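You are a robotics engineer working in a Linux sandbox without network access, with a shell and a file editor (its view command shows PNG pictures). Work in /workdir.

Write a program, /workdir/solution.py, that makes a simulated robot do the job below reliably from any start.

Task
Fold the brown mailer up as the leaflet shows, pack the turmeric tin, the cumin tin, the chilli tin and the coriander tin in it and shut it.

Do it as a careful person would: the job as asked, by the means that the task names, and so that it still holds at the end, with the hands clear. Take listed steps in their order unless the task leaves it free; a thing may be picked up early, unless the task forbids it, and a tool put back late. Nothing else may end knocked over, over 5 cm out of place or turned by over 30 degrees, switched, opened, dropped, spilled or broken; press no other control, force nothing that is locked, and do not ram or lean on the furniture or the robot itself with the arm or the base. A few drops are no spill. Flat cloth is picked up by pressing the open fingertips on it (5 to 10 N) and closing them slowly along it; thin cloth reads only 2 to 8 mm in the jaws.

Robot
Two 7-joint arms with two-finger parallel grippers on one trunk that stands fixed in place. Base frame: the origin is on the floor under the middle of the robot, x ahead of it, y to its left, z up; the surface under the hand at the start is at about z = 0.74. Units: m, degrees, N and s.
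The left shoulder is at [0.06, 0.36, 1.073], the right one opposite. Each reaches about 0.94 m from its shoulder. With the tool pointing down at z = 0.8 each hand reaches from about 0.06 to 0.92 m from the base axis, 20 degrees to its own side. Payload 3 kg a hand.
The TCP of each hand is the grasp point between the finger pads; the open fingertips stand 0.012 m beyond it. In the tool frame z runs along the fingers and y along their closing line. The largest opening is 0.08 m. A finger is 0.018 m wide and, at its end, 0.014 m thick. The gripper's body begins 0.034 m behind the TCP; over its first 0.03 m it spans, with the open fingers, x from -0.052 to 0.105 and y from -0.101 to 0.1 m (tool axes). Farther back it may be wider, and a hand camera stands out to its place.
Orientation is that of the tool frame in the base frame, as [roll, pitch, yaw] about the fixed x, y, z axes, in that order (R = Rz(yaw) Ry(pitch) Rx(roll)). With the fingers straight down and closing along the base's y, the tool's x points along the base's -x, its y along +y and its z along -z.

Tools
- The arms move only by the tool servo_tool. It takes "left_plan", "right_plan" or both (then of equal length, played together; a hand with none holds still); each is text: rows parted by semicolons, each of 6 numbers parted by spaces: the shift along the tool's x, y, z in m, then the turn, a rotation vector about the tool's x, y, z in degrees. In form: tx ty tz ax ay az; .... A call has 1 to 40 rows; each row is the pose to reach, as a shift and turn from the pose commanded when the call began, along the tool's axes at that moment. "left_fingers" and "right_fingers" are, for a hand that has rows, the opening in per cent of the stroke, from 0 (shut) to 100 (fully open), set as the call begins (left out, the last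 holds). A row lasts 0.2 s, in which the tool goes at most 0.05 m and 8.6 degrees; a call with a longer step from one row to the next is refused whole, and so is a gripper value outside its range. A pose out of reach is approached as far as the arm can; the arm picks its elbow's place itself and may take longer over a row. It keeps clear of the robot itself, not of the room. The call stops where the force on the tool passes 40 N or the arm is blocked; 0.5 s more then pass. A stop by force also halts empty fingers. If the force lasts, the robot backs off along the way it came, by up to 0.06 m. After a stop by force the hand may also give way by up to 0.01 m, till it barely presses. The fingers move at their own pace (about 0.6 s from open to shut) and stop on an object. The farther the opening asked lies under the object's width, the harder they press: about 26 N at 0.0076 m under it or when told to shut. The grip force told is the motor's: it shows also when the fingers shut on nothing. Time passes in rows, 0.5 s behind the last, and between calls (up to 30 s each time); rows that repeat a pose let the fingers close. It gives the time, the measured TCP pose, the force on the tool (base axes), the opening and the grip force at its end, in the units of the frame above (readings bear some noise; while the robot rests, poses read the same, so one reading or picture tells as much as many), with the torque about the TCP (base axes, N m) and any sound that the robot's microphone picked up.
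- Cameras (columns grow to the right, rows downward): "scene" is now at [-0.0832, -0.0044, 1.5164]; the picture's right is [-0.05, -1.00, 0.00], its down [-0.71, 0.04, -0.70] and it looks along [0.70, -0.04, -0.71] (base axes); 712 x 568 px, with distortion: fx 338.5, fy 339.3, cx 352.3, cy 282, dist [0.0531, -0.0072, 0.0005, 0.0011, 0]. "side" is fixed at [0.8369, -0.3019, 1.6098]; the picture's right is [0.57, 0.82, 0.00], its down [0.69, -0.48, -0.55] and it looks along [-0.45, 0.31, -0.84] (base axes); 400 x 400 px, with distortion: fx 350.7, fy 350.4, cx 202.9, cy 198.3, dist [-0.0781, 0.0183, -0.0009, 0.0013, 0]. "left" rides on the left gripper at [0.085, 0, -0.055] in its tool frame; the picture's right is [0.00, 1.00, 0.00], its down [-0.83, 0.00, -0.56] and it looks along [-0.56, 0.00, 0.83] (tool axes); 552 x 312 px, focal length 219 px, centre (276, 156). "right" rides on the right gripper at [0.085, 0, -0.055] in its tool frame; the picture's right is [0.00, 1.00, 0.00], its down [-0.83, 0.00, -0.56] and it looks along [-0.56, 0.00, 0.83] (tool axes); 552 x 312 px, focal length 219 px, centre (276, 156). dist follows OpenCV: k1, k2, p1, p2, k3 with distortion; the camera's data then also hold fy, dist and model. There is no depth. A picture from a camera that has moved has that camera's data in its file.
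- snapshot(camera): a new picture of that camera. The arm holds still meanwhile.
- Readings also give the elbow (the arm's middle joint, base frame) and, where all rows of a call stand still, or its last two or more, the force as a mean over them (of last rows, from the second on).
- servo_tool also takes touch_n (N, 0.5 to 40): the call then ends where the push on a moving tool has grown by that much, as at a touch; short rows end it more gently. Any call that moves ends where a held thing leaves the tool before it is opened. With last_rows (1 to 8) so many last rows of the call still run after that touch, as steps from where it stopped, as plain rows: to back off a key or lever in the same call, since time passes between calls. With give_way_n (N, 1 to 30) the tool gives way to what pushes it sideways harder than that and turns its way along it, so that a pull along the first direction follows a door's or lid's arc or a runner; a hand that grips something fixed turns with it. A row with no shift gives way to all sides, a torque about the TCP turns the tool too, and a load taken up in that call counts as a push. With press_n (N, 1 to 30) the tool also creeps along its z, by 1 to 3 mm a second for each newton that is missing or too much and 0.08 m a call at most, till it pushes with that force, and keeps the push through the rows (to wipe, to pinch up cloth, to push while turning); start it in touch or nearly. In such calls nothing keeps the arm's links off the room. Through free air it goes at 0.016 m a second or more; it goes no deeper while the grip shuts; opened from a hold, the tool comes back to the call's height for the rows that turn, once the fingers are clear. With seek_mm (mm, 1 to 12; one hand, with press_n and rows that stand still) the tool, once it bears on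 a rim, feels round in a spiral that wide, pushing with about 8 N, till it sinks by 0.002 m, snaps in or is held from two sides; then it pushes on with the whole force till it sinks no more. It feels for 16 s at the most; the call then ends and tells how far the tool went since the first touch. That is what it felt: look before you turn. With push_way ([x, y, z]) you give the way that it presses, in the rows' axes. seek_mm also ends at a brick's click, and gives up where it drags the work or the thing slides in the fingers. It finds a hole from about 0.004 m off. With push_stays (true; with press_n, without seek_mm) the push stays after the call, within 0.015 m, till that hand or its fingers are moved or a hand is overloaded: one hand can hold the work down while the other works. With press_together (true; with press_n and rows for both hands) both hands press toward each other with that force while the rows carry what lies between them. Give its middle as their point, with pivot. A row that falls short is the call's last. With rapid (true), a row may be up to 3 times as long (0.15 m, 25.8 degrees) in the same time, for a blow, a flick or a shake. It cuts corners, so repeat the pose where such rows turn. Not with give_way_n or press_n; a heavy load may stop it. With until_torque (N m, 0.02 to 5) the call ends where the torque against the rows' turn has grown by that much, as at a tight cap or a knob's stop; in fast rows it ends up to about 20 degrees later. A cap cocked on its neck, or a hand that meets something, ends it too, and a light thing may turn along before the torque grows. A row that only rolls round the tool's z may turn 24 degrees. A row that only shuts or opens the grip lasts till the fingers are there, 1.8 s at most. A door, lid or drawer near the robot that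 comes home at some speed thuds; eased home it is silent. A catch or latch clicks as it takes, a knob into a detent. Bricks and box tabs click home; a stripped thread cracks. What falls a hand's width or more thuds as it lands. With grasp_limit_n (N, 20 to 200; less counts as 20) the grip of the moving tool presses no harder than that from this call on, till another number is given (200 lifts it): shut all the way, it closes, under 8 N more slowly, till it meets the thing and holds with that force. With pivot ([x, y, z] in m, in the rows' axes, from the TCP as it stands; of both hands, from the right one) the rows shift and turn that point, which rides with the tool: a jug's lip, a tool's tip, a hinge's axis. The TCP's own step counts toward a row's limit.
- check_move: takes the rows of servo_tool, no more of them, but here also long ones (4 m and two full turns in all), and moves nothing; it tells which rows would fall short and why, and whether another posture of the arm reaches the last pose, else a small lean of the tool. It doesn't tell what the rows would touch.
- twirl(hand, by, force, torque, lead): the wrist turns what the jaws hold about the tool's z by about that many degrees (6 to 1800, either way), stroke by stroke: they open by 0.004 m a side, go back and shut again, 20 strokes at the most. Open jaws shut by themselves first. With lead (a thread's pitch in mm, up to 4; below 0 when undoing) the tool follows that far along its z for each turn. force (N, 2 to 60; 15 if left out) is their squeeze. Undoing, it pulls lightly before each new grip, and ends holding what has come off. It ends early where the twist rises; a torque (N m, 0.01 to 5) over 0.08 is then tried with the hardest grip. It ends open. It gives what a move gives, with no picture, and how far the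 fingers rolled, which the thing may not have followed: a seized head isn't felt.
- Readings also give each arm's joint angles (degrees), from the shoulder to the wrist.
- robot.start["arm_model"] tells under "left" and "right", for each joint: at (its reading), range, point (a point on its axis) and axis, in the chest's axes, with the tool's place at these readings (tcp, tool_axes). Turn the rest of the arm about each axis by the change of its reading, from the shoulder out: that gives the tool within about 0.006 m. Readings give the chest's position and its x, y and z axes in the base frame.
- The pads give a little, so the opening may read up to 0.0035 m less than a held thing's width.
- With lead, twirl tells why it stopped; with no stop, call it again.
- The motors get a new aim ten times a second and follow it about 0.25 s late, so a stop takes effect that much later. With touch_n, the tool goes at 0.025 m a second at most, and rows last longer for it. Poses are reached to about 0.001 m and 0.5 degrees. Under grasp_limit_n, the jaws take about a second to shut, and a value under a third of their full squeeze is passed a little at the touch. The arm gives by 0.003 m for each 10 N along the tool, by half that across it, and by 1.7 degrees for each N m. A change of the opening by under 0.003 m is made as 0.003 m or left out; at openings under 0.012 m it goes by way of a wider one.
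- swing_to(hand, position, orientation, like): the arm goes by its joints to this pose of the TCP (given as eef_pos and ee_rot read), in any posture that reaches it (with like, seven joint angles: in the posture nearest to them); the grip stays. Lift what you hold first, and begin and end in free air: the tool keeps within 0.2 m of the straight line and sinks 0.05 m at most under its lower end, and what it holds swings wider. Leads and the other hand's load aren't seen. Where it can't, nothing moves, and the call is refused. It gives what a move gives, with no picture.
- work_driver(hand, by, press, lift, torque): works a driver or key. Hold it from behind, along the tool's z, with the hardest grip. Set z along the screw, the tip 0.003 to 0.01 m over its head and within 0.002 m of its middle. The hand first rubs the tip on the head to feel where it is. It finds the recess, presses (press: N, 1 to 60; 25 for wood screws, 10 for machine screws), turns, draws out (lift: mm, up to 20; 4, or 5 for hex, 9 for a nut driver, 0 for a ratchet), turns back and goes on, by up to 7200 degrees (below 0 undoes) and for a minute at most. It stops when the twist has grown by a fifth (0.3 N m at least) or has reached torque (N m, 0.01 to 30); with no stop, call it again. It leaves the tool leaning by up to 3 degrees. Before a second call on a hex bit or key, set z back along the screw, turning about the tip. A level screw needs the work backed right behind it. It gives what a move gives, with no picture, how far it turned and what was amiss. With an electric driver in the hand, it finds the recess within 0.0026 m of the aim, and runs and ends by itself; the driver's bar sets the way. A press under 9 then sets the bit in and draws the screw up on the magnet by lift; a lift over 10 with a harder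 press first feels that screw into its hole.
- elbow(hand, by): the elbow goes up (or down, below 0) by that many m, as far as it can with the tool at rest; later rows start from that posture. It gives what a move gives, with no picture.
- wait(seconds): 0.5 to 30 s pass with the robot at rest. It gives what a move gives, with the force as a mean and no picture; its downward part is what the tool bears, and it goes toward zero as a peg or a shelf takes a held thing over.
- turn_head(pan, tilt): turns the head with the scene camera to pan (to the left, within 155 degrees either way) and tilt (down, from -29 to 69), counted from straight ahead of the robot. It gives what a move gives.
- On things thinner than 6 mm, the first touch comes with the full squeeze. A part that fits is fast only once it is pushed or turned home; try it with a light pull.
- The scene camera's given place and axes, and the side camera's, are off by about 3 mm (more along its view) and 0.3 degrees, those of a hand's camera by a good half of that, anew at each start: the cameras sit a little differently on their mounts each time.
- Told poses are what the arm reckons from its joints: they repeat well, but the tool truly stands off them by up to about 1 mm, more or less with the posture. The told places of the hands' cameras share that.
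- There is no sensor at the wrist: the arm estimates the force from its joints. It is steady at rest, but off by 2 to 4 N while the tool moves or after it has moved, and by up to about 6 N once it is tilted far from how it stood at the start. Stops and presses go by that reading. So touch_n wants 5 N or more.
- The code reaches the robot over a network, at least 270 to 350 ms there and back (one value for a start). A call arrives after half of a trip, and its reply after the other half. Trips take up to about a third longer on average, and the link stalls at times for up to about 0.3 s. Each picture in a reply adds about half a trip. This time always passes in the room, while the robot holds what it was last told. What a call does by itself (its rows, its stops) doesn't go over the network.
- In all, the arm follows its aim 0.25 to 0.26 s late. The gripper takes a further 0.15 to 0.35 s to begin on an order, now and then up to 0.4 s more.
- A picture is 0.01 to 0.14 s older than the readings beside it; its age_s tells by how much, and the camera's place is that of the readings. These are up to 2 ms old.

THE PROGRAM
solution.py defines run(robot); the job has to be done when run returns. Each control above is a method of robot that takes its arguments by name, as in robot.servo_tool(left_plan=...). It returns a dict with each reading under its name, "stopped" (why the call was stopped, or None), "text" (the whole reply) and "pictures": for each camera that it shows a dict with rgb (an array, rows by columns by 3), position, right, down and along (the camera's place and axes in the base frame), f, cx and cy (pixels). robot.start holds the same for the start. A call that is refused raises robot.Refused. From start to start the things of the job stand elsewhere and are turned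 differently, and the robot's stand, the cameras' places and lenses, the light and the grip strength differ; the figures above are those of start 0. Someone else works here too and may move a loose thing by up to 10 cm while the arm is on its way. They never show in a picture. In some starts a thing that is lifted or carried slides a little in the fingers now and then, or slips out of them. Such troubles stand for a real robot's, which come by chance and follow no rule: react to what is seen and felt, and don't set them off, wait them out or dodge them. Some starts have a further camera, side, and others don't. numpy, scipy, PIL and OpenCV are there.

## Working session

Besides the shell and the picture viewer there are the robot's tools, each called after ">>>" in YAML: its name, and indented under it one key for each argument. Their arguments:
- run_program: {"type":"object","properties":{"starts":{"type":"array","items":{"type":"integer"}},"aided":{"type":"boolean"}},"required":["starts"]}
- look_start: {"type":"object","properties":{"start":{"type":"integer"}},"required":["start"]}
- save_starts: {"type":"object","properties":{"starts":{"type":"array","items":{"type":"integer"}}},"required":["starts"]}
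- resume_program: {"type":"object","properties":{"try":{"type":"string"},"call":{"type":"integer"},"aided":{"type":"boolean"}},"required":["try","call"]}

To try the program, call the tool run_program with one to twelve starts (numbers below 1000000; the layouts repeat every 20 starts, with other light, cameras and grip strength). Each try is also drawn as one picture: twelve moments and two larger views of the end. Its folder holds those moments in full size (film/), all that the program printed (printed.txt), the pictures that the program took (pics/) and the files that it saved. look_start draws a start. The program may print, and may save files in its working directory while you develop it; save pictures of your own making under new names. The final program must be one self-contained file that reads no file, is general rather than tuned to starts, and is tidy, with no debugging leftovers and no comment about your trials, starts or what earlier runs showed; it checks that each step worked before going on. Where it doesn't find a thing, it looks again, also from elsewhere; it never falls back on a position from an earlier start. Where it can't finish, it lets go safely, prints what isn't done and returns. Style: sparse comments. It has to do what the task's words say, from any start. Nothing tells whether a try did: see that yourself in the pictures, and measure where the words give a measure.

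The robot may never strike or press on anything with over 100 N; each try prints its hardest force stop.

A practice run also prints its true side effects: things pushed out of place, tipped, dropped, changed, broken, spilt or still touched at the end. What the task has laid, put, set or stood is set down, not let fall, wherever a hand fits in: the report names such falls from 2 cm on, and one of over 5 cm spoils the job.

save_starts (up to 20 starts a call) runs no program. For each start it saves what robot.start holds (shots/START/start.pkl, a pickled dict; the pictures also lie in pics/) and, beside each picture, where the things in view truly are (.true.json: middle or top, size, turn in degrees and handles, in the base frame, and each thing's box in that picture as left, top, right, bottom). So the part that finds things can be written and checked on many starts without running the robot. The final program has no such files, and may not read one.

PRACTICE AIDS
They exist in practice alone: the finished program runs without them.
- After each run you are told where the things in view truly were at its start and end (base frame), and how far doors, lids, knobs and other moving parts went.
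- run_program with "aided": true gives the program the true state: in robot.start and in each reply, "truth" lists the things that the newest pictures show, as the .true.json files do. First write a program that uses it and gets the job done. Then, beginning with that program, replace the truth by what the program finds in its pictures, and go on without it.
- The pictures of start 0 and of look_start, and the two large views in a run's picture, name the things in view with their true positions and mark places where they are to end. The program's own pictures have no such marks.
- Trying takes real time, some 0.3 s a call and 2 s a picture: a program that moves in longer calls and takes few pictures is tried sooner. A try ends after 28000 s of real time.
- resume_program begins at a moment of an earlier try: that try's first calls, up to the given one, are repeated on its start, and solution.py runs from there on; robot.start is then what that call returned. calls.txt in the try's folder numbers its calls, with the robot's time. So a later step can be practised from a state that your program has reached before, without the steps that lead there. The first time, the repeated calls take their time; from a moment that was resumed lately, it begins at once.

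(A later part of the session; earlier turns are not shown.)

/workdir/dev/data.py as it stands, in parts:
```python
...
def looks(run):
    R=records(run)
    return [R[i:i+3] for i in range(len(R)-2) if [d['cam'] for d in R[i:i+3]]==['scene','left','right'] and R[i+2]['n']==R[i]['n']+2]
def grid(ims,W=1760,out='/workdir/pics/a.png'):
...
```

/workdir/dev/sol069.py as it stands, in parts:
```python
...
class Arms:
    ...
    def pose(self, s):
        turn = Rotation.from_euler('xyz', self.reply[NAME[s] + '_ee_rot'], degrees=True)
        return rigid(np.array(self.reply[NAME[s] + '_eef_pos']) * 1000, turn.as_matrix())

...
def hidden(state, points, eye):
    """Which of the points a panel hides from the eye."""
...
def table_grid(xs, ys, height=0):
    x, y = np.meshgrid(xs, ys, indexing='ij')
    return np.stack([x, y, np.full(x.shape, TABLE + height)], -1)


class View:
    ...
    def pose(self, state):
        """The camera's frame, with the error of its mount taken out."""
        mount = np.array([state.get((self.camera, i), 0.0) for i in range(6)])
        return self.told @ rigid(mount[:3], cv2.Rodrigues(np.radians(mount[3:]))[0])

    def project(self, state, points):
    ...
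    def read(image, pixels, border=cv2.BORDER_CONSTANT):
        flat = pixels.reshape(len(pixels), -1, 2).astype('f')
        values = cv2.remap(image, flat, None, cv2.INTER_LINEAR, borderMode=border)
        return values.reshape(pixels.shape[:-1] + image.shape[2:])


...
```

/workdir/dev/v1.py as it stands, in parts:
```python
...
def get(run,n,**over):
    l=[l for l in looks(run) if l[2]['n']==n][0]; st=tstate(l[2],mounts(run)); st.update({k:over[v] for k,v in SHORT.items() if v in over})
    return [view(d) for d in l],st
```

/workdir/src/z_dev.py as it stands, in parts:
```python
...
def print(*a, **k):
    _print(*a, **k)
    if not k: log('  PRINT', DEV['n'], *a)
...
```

```bash
cd /workdir && cat dev/dry.py dev/dry2.py dev/v1.py dev/lq.py dev/data.py dev/pm.py; cat runs/069_start12/log.txt | head -40; cat runs/069_start17/log.txt | head -30
```

```text
# dry run of the whole job on the kinematic model: clearances per step
import sys,numpy as np,json
import kin
rd=lambda f:open('/workdir/src/'+f).read()
G={}; exec(rd('a_core.py')+rd('b_model.py')+rd('b_sight.py'),G)
class Sight(G['Sight']):
    def views(s,*a): return []
    def look(s,e=()):
        s.state.update(e); s.state.update(x=s.box[0,3],y=s.box[1,3],yaw=G['heading'](s.box)); return []
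    def width(s,h): return s.w
    def spot_tins(s,v): s.n+=1; return s.n>3
    def tin_below(s,h,p): return p
    def survey(s,vs):
        for v in vs: s.move({h:s.at(h,*v[:3],yaw=v[3],frame=G['WORLD']) for h in(1,-1)})
G['Sight']=Sight; exec(rd('c_steps.py'),G); Job=G['Job']; on_table=G['on_table']
def make(edge,foot=None):
    f=kin.Fake(); f.Refused=KeyError; j=Job(f); j.edge=edge; j.foot=foot or edge+425; j.leaflet=(-350,200); j.w=3; j.n=0; j.wall=-530
    so=f.servo_tool; f.leaf=[]
    def servo(**a):
        o=so(**a)
        ys,zs=(g.ravel() for g in np.meshgrid(np.linspace(*j.leaflet,40),np.arange(0,280,10))); P=np.c_[j.foot+.4*zs,ys,740+zs]
        f.leaf.append(round(min(G['clearance'](f.c[s],0,P) for s in(1,-1)))); return o
    f.servo_tool=servo
    return f,j
def report(f,name,j4=65):
    r=f.report(); leaf=min(f.leaf+[99]); f.leaf=[]
    if r and (r[1][0]<20 or r[3]<15 or r[5][0]<8 or r[7][0]<5 or r[9]<20 or r[11][0]<j4 or leaf<12 or r[13][0]<14): print('  ',name,*r,'leaf',leaf)
def wrap(f,j,names):
    for n in names.split():
        def w(*a,n=n,fn=getattr(j,n),**k):
            if n=='crease_tuck': j.w=3
            r=fn(*a,**k); report(f,n+str(a[:1] if n!='survey' else ''))
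            if n=='fold_wing': j.w=8
            if n=='leave_wing': j.w=3
            return r
        setattr(j,n,w)
if __name__=='__main__':
  for edge in map(int,sys.argv[1:]):
    f,j=make(edge); print(edge)
    wrap(f,j,'rest survey find_tins raise_front take_front carry let_go bend_back push_back raise_back fold_front_ear fold_back_ear roll_side prop_lid leave_lid take_tuck fold_wing leave_wing crease_tuck pin_box shut_lid withdraw')
    j.lock_side=lambda s:(j.go(s,j.at(s,-8,90,19)),j.go(s,j.shifted(s,z=70)),report(f,'lock'),1)
    def drag(): j.box=on_table(edge+88.5,60,-3)
    def pk(): j.tins={k:j.box[:2,3] for k in G['TINS']}
    j.drag_to_edge=drag; j.box=on_table(edge+130,0,0); j.pack_tins=pk
    j.work(); j.withdraw()
from dry import *
import util
np.set_printoptions(precision=0,suppress=True)
for k in map(int,sys.argv[1:]) if sys.argv[1:] else range(20):
    T=util.truth(k); edge,foot,leaf,wall=G['find_table']([G['View']('scene',util.load(f'/workdir/shots/{k}/pics/000_scene.png'))],{})
    f,j=make(edge,foot); j.leaflet=leaf; j.wall=wall
    b=T['brown mailer']; j.accept({**j.state,'x':b['centre'][0]*1000,'y':b['centre'][1]*1000,'yaw':b['yaw']+90})
    j.tins={n[:-4]:np.array(x['centre'][:2])*1000 for n,x in T.items() if n.endswith(' tin')}; j.n=9
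    j.rest_both(); f.report(); print(k,edge,foot,np.array(leaf),end=' ')
    pg=j.plan_grab; sd=j.set_down; jaws=j.jaws; cur={}
    def plan(s,name,leans):
        r=pg(s,name,leans); cur['n']=name; P=j.obstacles(name)
        room=min(G['clearance'](p,r[2],P) for p in r[3][1:]+[j.tin_pose(s,j.tins[name],15.4,r[0],r[1])])
        if room<25 or r[2]<62 or r[1]!=15 or r[3][1][2,3]>820: print(name[:3],j.tins[name],r[:3],round(r[3][1][2,3]-752),'room',round(room),end=' | ')
        return r
    def setd(s,way,pose): j.tins[cur['n']]=pose[:2,3]; return sd(s,way,pose)
    def jw(s,w,h=4): j.w=max(w,38.6); jaws(s,w,h)
    j.plan_grab,j.set_down,j.jaws=plan,setd,jw
    def park(n,fn=j.park): fn(n); r=f.report(); lf=min(f.leaf); f.leaf=[]; bad=r[1][0]<20 or r[3]<15 or r[5][0]<6 or r[7][0]<5 or r[9]-530-wall<15 or r[11][0]<45 or lf<5 or r[13][0]<14; bad and print('\n   BAD',n,*r,lf)
    j.park=park; j.park_tins()
    mv=j.move
    def move(ways,speed=150,*a,**k):
        p=[j.aim[s][:2,3]@[1,1j] for s in(1,-1)]; r=mv(ways,speed,*a,**k)
        if speed==35:
            q=[a+.74*(j.aim[s][:2,3]@[1,1j]-a) for a,s in zip(p,(1,-1))]; w=np.angle((q[0]-q[1])/(p[0]-p[1])); c=np.mean(q)+np.exp(1j*w)*(j.box[:2,3]@[1,1j]-np.mean(p))
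            j.box=on_table(c.real,c.imag,G['heading'](j.box)+np.degrees(w))
        return r
    j.move=move; j.drag_to_edge(); report(f,'drag'); print()
from pm import *
import pickle,sys,re
def mounts(run):
    f=sorted(glob.glob(f'/workdir/runs/{run}*/state*.pkl'),key=lambda f:int(re.findall(r'state(\d+)',f)[0]))[-1]
    s=pickle.load(open(f,'rb'))[0]['state']; return {k:s[k] for k in MOUNT0}
def get(run,n,**over):
    l=[l for l in looks(run) if l[2]['n']==n][0]; st=tstate(l[2],mounts(run)); st.update({k:over[v] for k,v in SHORT.items() if v in over})
    return [view(d) for d in l],st
#!/usr/bin/env python3
# only the odd lines of the logs of a run
import sys,glob,re
run=sys.argv[1] if sys.argv[1:] else sorted(glob.glob('/workdir/runs/*'))[-1].split('/')[-1][:3]
for d in sorted(glob.glob(f'/workdir/runs/{run}*')):
    out=[]
    for l in open(d+'/log.txt'):
        l=re.sub(r' +',' ',l.strip()).replace('[ ','['); w=l.split()
        pairs=[abs(int(a)-int(b)) for k,a,b in re.findall(r'(\w+):(-?\d+)/(-?\d+)',l) if not(k=='back' and 30<int(b)<37)]
        if l.startswith('<'): keep=max(pairs+[0])>9 or re.search(r'tins|\ds |s0\.|err',l)
        elif l.startswith('['): keep='click' not in l
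        elif w[0]=='END': keep=1; l=re.sub(r' \w+=(8[7-9]|9[0-2])\b','',l).replace("'",'').replace(', ',',')
        elif w[0] in('PRINT','TROUBLE'): keep=1
        else: keep=re.search(r'F(3[1-9]|[4-9]\d)',l) or w[1] in sys.argv[2:]
        if keep: out.append(l[:170])
    print('==',d.split('/')[-1],' | '.join(out)[:2200])
import json,glob,numpy as np,cv2,os
from util import load
def records(run):
    r=glob.glob(f'/workdir/runs/{run}*')[0]; R=[json.loads(l) for l in open(r+'/rec.jsonl')]
    fs=sorted(glob.glob(r+'/pics/*.png')); fs=fs[len(fs)-len(R):]
    for d,f in zip(R,fs):
        assert d['cam'] in f; d['file']=f
    return R
def looks(run):
    R=records(run)
    return [R[i:i+3] for i in range(len(R)-2) if [d['cam'] for d in R[i:i+3]]==['scene','left','right'] and R[i+2]['n']==R[i]['n']+2]
def grid(ims,W=1760,out='/workdir/pics/a.png'):
    rows=[[]]
    for im in ims:
        if im.ndim==2: im=cv2.cvtColor(np.clip(im,0,255).astype('u1'),cv2.COLOR_GRAY2BGR)
        if sum(i.shape[1] for i in rows[-1])+im.shape[1]>W: rows.append([])
        rows[-1].append(im)
    rows=[np.hstack([np.pad(i,((0,max(j.shape[0] for j in x)-i.shape[0]),(0,0),(0,0))) for i in x]) for x in rows]; W=max(x.shape[1] for x in rows)
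    cv2.imwrite(out,np.vstack([np.pad(x,((0,0),(0,W-x.shape[1]),(0,0))) for x in rows]))
import numpy as np,cv2,time
from data import *
exec(open('/workdir/src/a_core.py').read()+open('/workdir/src/b_model.py').read())
np.set_printoptions(precision=1,suppress=True,linewidth=200)
SHORT = {'front wall': 'front', 'back wall': 'back', 'lid': 'lid', 'tuck flap': 'tuck'}
for _s in 'left', 'right':
    SHORT.update({f'{_s} {k}': _s[0] + v for k, v in {'front ear': 'fe', 'back ear': 'be', 'outer wall': 'ow', 'wall top': 'wt', 'inner wall': 'iw', 'lid wing': 'lw'}.items()})
MOUNT0={(c,i):0. for c in('scene','left','right') for i in range(6)}
def tstate(d,m=MOUNT0): return {**{k:d['angle'][v] for k,v in SHORT.items()},**dict(zip(('x','y','yaw'),d['box'])),**m}
def view(d): return View(d['cam'],load(d['file']),None if d['cam']=='scene' else d['reply'][d['cam']+'_width']*1000)
def xyw(s): return np.array([s['x'],s['y'],s['yaw']])
def draw(v,st,k=3,pad=12,feat=False,size=None):
    e=Edges(v,st,1); P=v.project(st,piece_points(st))[e.index]
    if not len(P): return np.zeros((10,10,3),'u1')
    lo=np.maximum(P[:,:2].reshape(-1,2).min(0)-pad,0).astype(int); hi=(P[:,:2].reshape(-1,2).max(0)+pad).astype(int)
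    im=np.clip((v.lens['rgb'][:,:,::-1]/255.)**.7*255,0,255).astype('u1')
    if feat:
        g=np.sqrt(sum((np.gradient(v.plain,axis=a)**2).sum(2) for a in(0,1))); im=cv2.cvtColor(np.clip(g*25,0,255).astype('u1'),cv2.COLOR_GRAY2BGR)
    im=im[lo[1]:hi[1],lo[0]:hi[0]]
    if size: k=min(size/im.shape[0],size*1.4/im.shape[1])
    im=cv2.resize(im,None,fx=k,fy=k,interpolation=cv2.INTER_CUBIC)
    for p,m in zip(P,e.match[:,2]):
        for t in(.25,.75):
            q=(p[0]*t+p[1]*(1-t)-lo+.5)*k-.5; cv2.circle(im,tuple((q*16).astype(int).tolist()),12,(0,255,0) if m>.4 else (255,0,0) if m==.25 else (0,0,255),-1,cv2.LINE_AA,4)
    return im
4 survey t38   
<22 tins 4 {'cum': 3} >
<25 tins 4 {'cum': 3} >
   [33] grab+16 l F[-1 -1  0] w6.0   stopped in row 13 (left hand): the held thing left the tool; the commanded pose is now the measured one  
25 park cumin t84   
   [47] park+11 l F[-1  0  0] w0.0   stopped in row 4 (left hand): the held thing left the tool; the commanded pose is now the measured one  
39 park cumin t106   
<52 tins 3 {} >
<56 tins 3 {} >
<60 tins 3 {} >
<64 tins 3 {} >
66 park coriander t155   
<82 tins 3 {'cor': 4} >
<86 tins 3 {'cor': 4} >
<90 tins 3 {'cor': 4} >
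<94 tins 3 {'cor': 4} >
96 park turmeric t204   
<113 tins 3 {'cor': 4} >
<117 tins 3 {'cor': 4} >
<121 tins 3 {'cor': 4} >
<125 tins 3 {'cor': 4} >
<140  moved[ -6.   58.7 -15.9]   >
<152  moved[-21.   49.8 -14.8]   >
128 drag_to_edge t263   
<171 front:86/85 lfe:-3/-1 rfe:-3/-1     >
128 raise_front t349 F20  front=85?
175 take_front r 65 t360   front=90
187 bend_back t401 F23 off[ 2.6 -0.7 -0.6] back=32
<199 back:23/32     >
199 carry 418 t406   back=20
206 let_go t422 F21  front=85
209 push_back t475 F22  back=80 lid=4
<219 back:80/80 lid:5/4     >
175 raise_back t481 F22  
225 take_front l t499   front=90
233 carry 500 0 t501   back=76
<249 rbe:74/74     >
220 fold_ear r back t531   rbe=74?
249 let_go t538   front=85
256 take_front r t553   front=90
4 survey t37   
25 park coriander t80   
41 park turmeric t113   
58 park chilli t145   
   [82] park+11 l F[-1  0  0] w11.9   stopped in row 11 (left hand): the held thing left the tool; the commanded pose is now the measured one  
74 park cumin t167   
87 park cumin t201   
<116  moved[-49.3  22.3  11.8]   >
<128  moved[-8.3  3.9  3.6]   >
104 drag_to_edge t239   
<147 front:85/85 lfe:-9/-7 rfe:-8/-7     >
104 raise_front t318   front=85 lfe=-7 rfe=-7?
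149 take_front r 65 t330   front=90
161 bend_back t373 F23 off[ 2.9 -0.7 -0.7] back=34
<173 back:22/34     >
173 carry 465 t378   back=21
180 let_go t394 F22  front=85
183 push_back t448 F22 off[-1.1 -1.4 -0.2] back=80 lid=4
<193 back:80/80 lid:5/4     >
149 raise_back t454 F22  
199 take_front l t472   front=90
<223 rbe:75/74     >
194 fold_ear r back t506   back=76 rbe=74?
223 let_go t513  off[-2.2 -0.7 -0. ] front=85
230 take_front r t530   front=90
<253 lbe:74/72     >
223 fold_ear l back t561   lbe=72?
<261 lfe:92/86     >
253 fold_ear l front t579   lfe=86
261 let_go t586   front=85 back=74
```

View /workdir/start0/pics/000_scene.png

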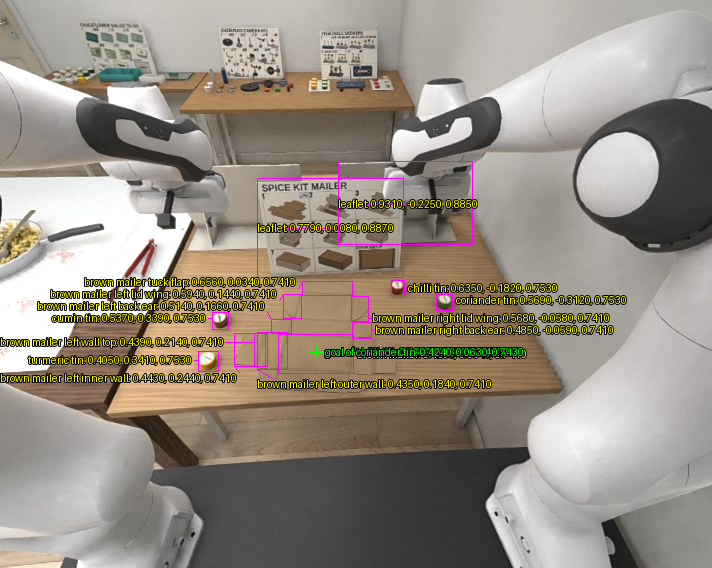

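```bash
cd /workdir && ls runs/069_start12 | grep -v state; sed -i 's/ or r\[13\]\[0\]<14//' dev/dry.py dev/dry2.py; cd dev; cat > x1.py <<'E'
from v1 import *
ims=[]
for n in (52,56,60,64):
    vs,st=get('069_start12',n)
    for v in vs:
        g=table_grid(np.arange(800,300,-2),np.arange(460,-520,-2),17)
        px=v.project(st,g); im=v.read(np.ascontiguousarray(v.lens['rgb'][:,:,::-1]),px)*v.read(v.clear,px)[...,None]
        ims.append(im.astype('u1'))
grid(ims,1500)
E
python3 x1.py
```

```text
calls.txt
film
film.png
log.txt
pics
printed.txt
rec.jsonl
solution.py
```

View /workdir/pics/a.png

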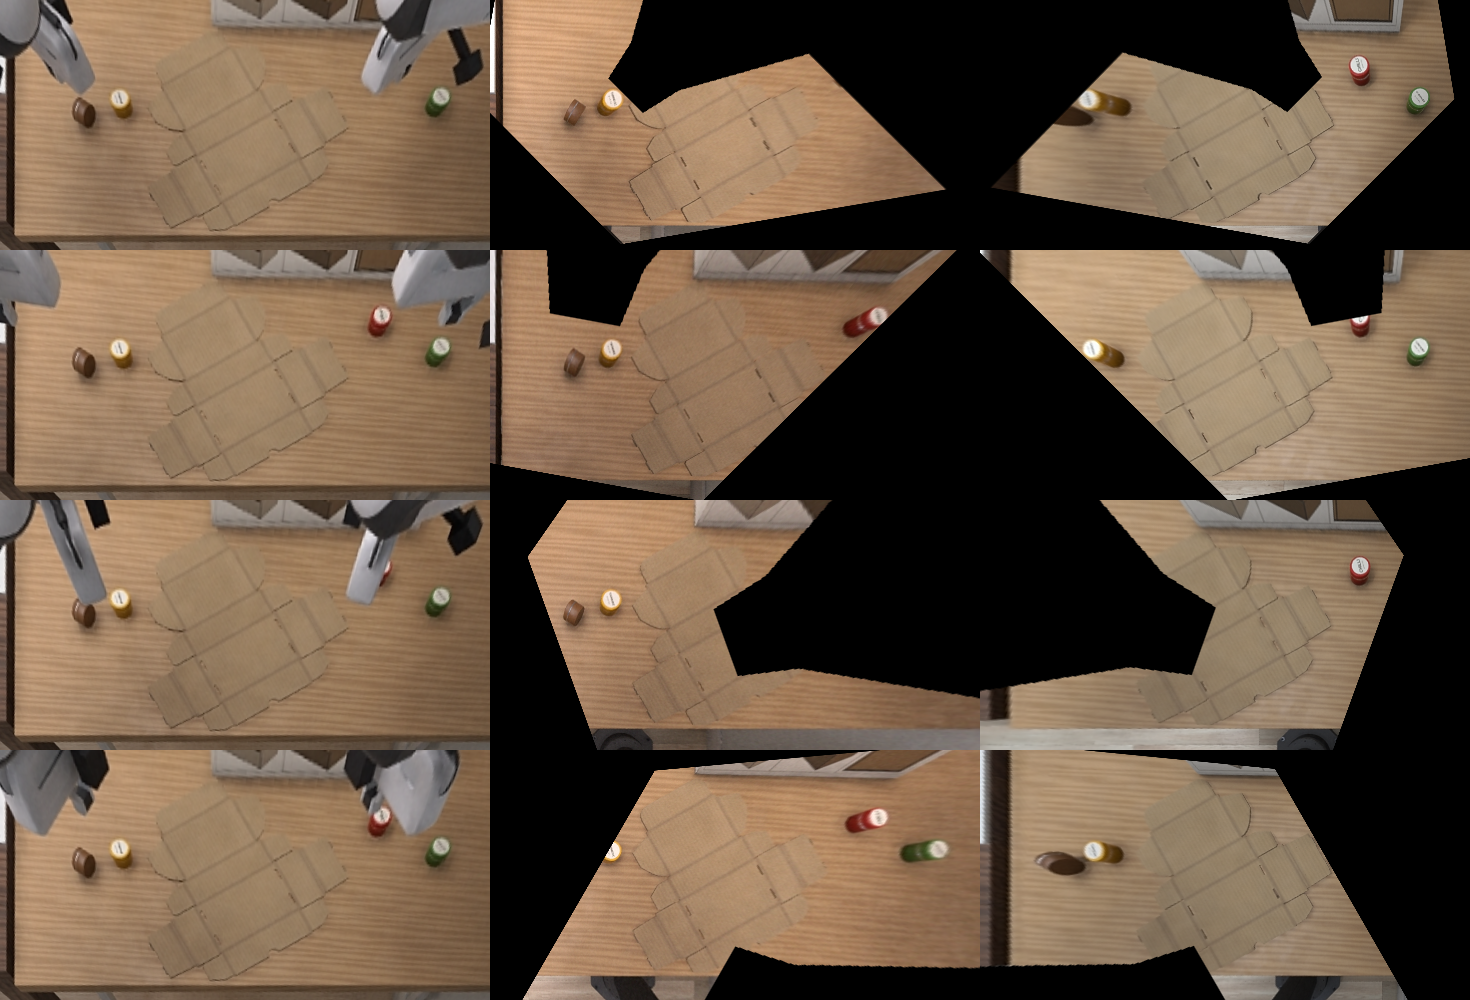

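```bash
cd /workdir/dev; cat > x2.py <<'E'
from v1 import *
def find_lumps(views, state, xs, ys):
    grid = table_grid(*(np.arange(low - 24, high + 24, 2) for low, high in (xs, ys)), 17)
    odd, seen = 0, 0.5
    for view in views:
        pixels = view.project(state, grid)
        shown = view.read(view.clear, pixels) * ~hidden(state, grid.reshape(-1, 3), view.pose(state)[:3, 3]).reshape(grid.shape[:2])
        colour = np.uint8(np.clip(view.read(view.colour, pixels) * 80 + 150, 0, 255))
        change = norm(cv2.absdiff(colour, cv2.medianBlur(colour, 41)) * [2, 2, 1], axis=2) / 80
        odd, seen = odd + shown * np.clip(change / 0.25 - 0.6, 0, 1), seen + shown
    radius = np.hypot(*np.mgrid[-36:37:2, -36:37:2])
    disc, ring = radius <= 17, abs(radius - 33) < 3
    return grid, odd/seen, cv2.filter2D(odd / seen, -1, disc / disc.sum() - ring / ring.sum())
if __name__=='__main__':
  ims=[]
  ns=[l[2]['n'] for l in looks('069_start12')]
  quads=[n for n in ns if all(n+k in ns for k in (4,8,12))]; print(quads)
  for n in quads[:1]+quads[3:9]:
    vs=[]
    for k in (0,4,8,12): a,st=get('069_start12',n+k); vs+=a
    t=time.time(); g,o,T=find_lumps(vs,st,(340,760),(-520,450)); t=time.time()-t; ims+=[o[::-1,::-1]*255]
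    out=[]
    for i in range(7):
        p=g.reshape(-1,3)[T.argmax()]; out.append(f'{p[:2]} {T.max():.2f}'); T[norm(g-p,axis=2)<33]=0
    print(n,round(t,1),*out)
  grid(ims,1550)
E
python3 x2.py
```

```text
[52, 82, 113, 411, 452, 491, 532, 550, 568]
52 2.3 [594. 222.] 0.75 [ 596. -416.] 0.75 [568. 292.] 0.69 [ 658. -304.] 0.52 [626. 448.] 0.48 [346. 430.] 0.40 [526. 436.] 0.35
411 2.1 [586. 276.] 0.68 [538.  72.] 0.57 [702. 286.] 0.54 [344. 430.] 0.51 [ 656. -300.] 0.51 [626. 448.] 0.46 [ 684. -370.] 0.42
452 2.1 [528. 312.] 0.66 [526.  22.] 0.62 [344. 430.] 0.51 [ 642. -300.] 0.50 [538.  72.] 0.48 [626. 448.] 0.46 [456. -94.] 0.44
491 2.2 [526. 312.] 0.68 [344. 430.] 0.51 [538.  16.] 0.50 [540.  72.] 0.46 [626. 448.] 0.46 [452. -86.] 0.43 [ 682. -370.] 0.42
532 2.3 [528. 312.] 0.68 [528. -32.] 0.53 [626. 448.] 0.49 [540.  72.] 0.45 [454. -94.] 0.43 [538.  36.] 0.39 [346. 432.] 0.38
550 2.4 [528. 312.] 0.68 [528. -32.] 0.53 [624. 448.] 0.49 [540.  72.] 0.46 [452. -86.] 0.43 [538.  34.] 0.40 [346. 432.] 0.38
568 2.3 [528. 312.] 0.68 [528. -34.] 0.53 [626. 448.] 0.51 [540.  72.] 0.45 [452. -90.] 0.43 [538.  36.] 0.40 [346. 432.] 0.38
```

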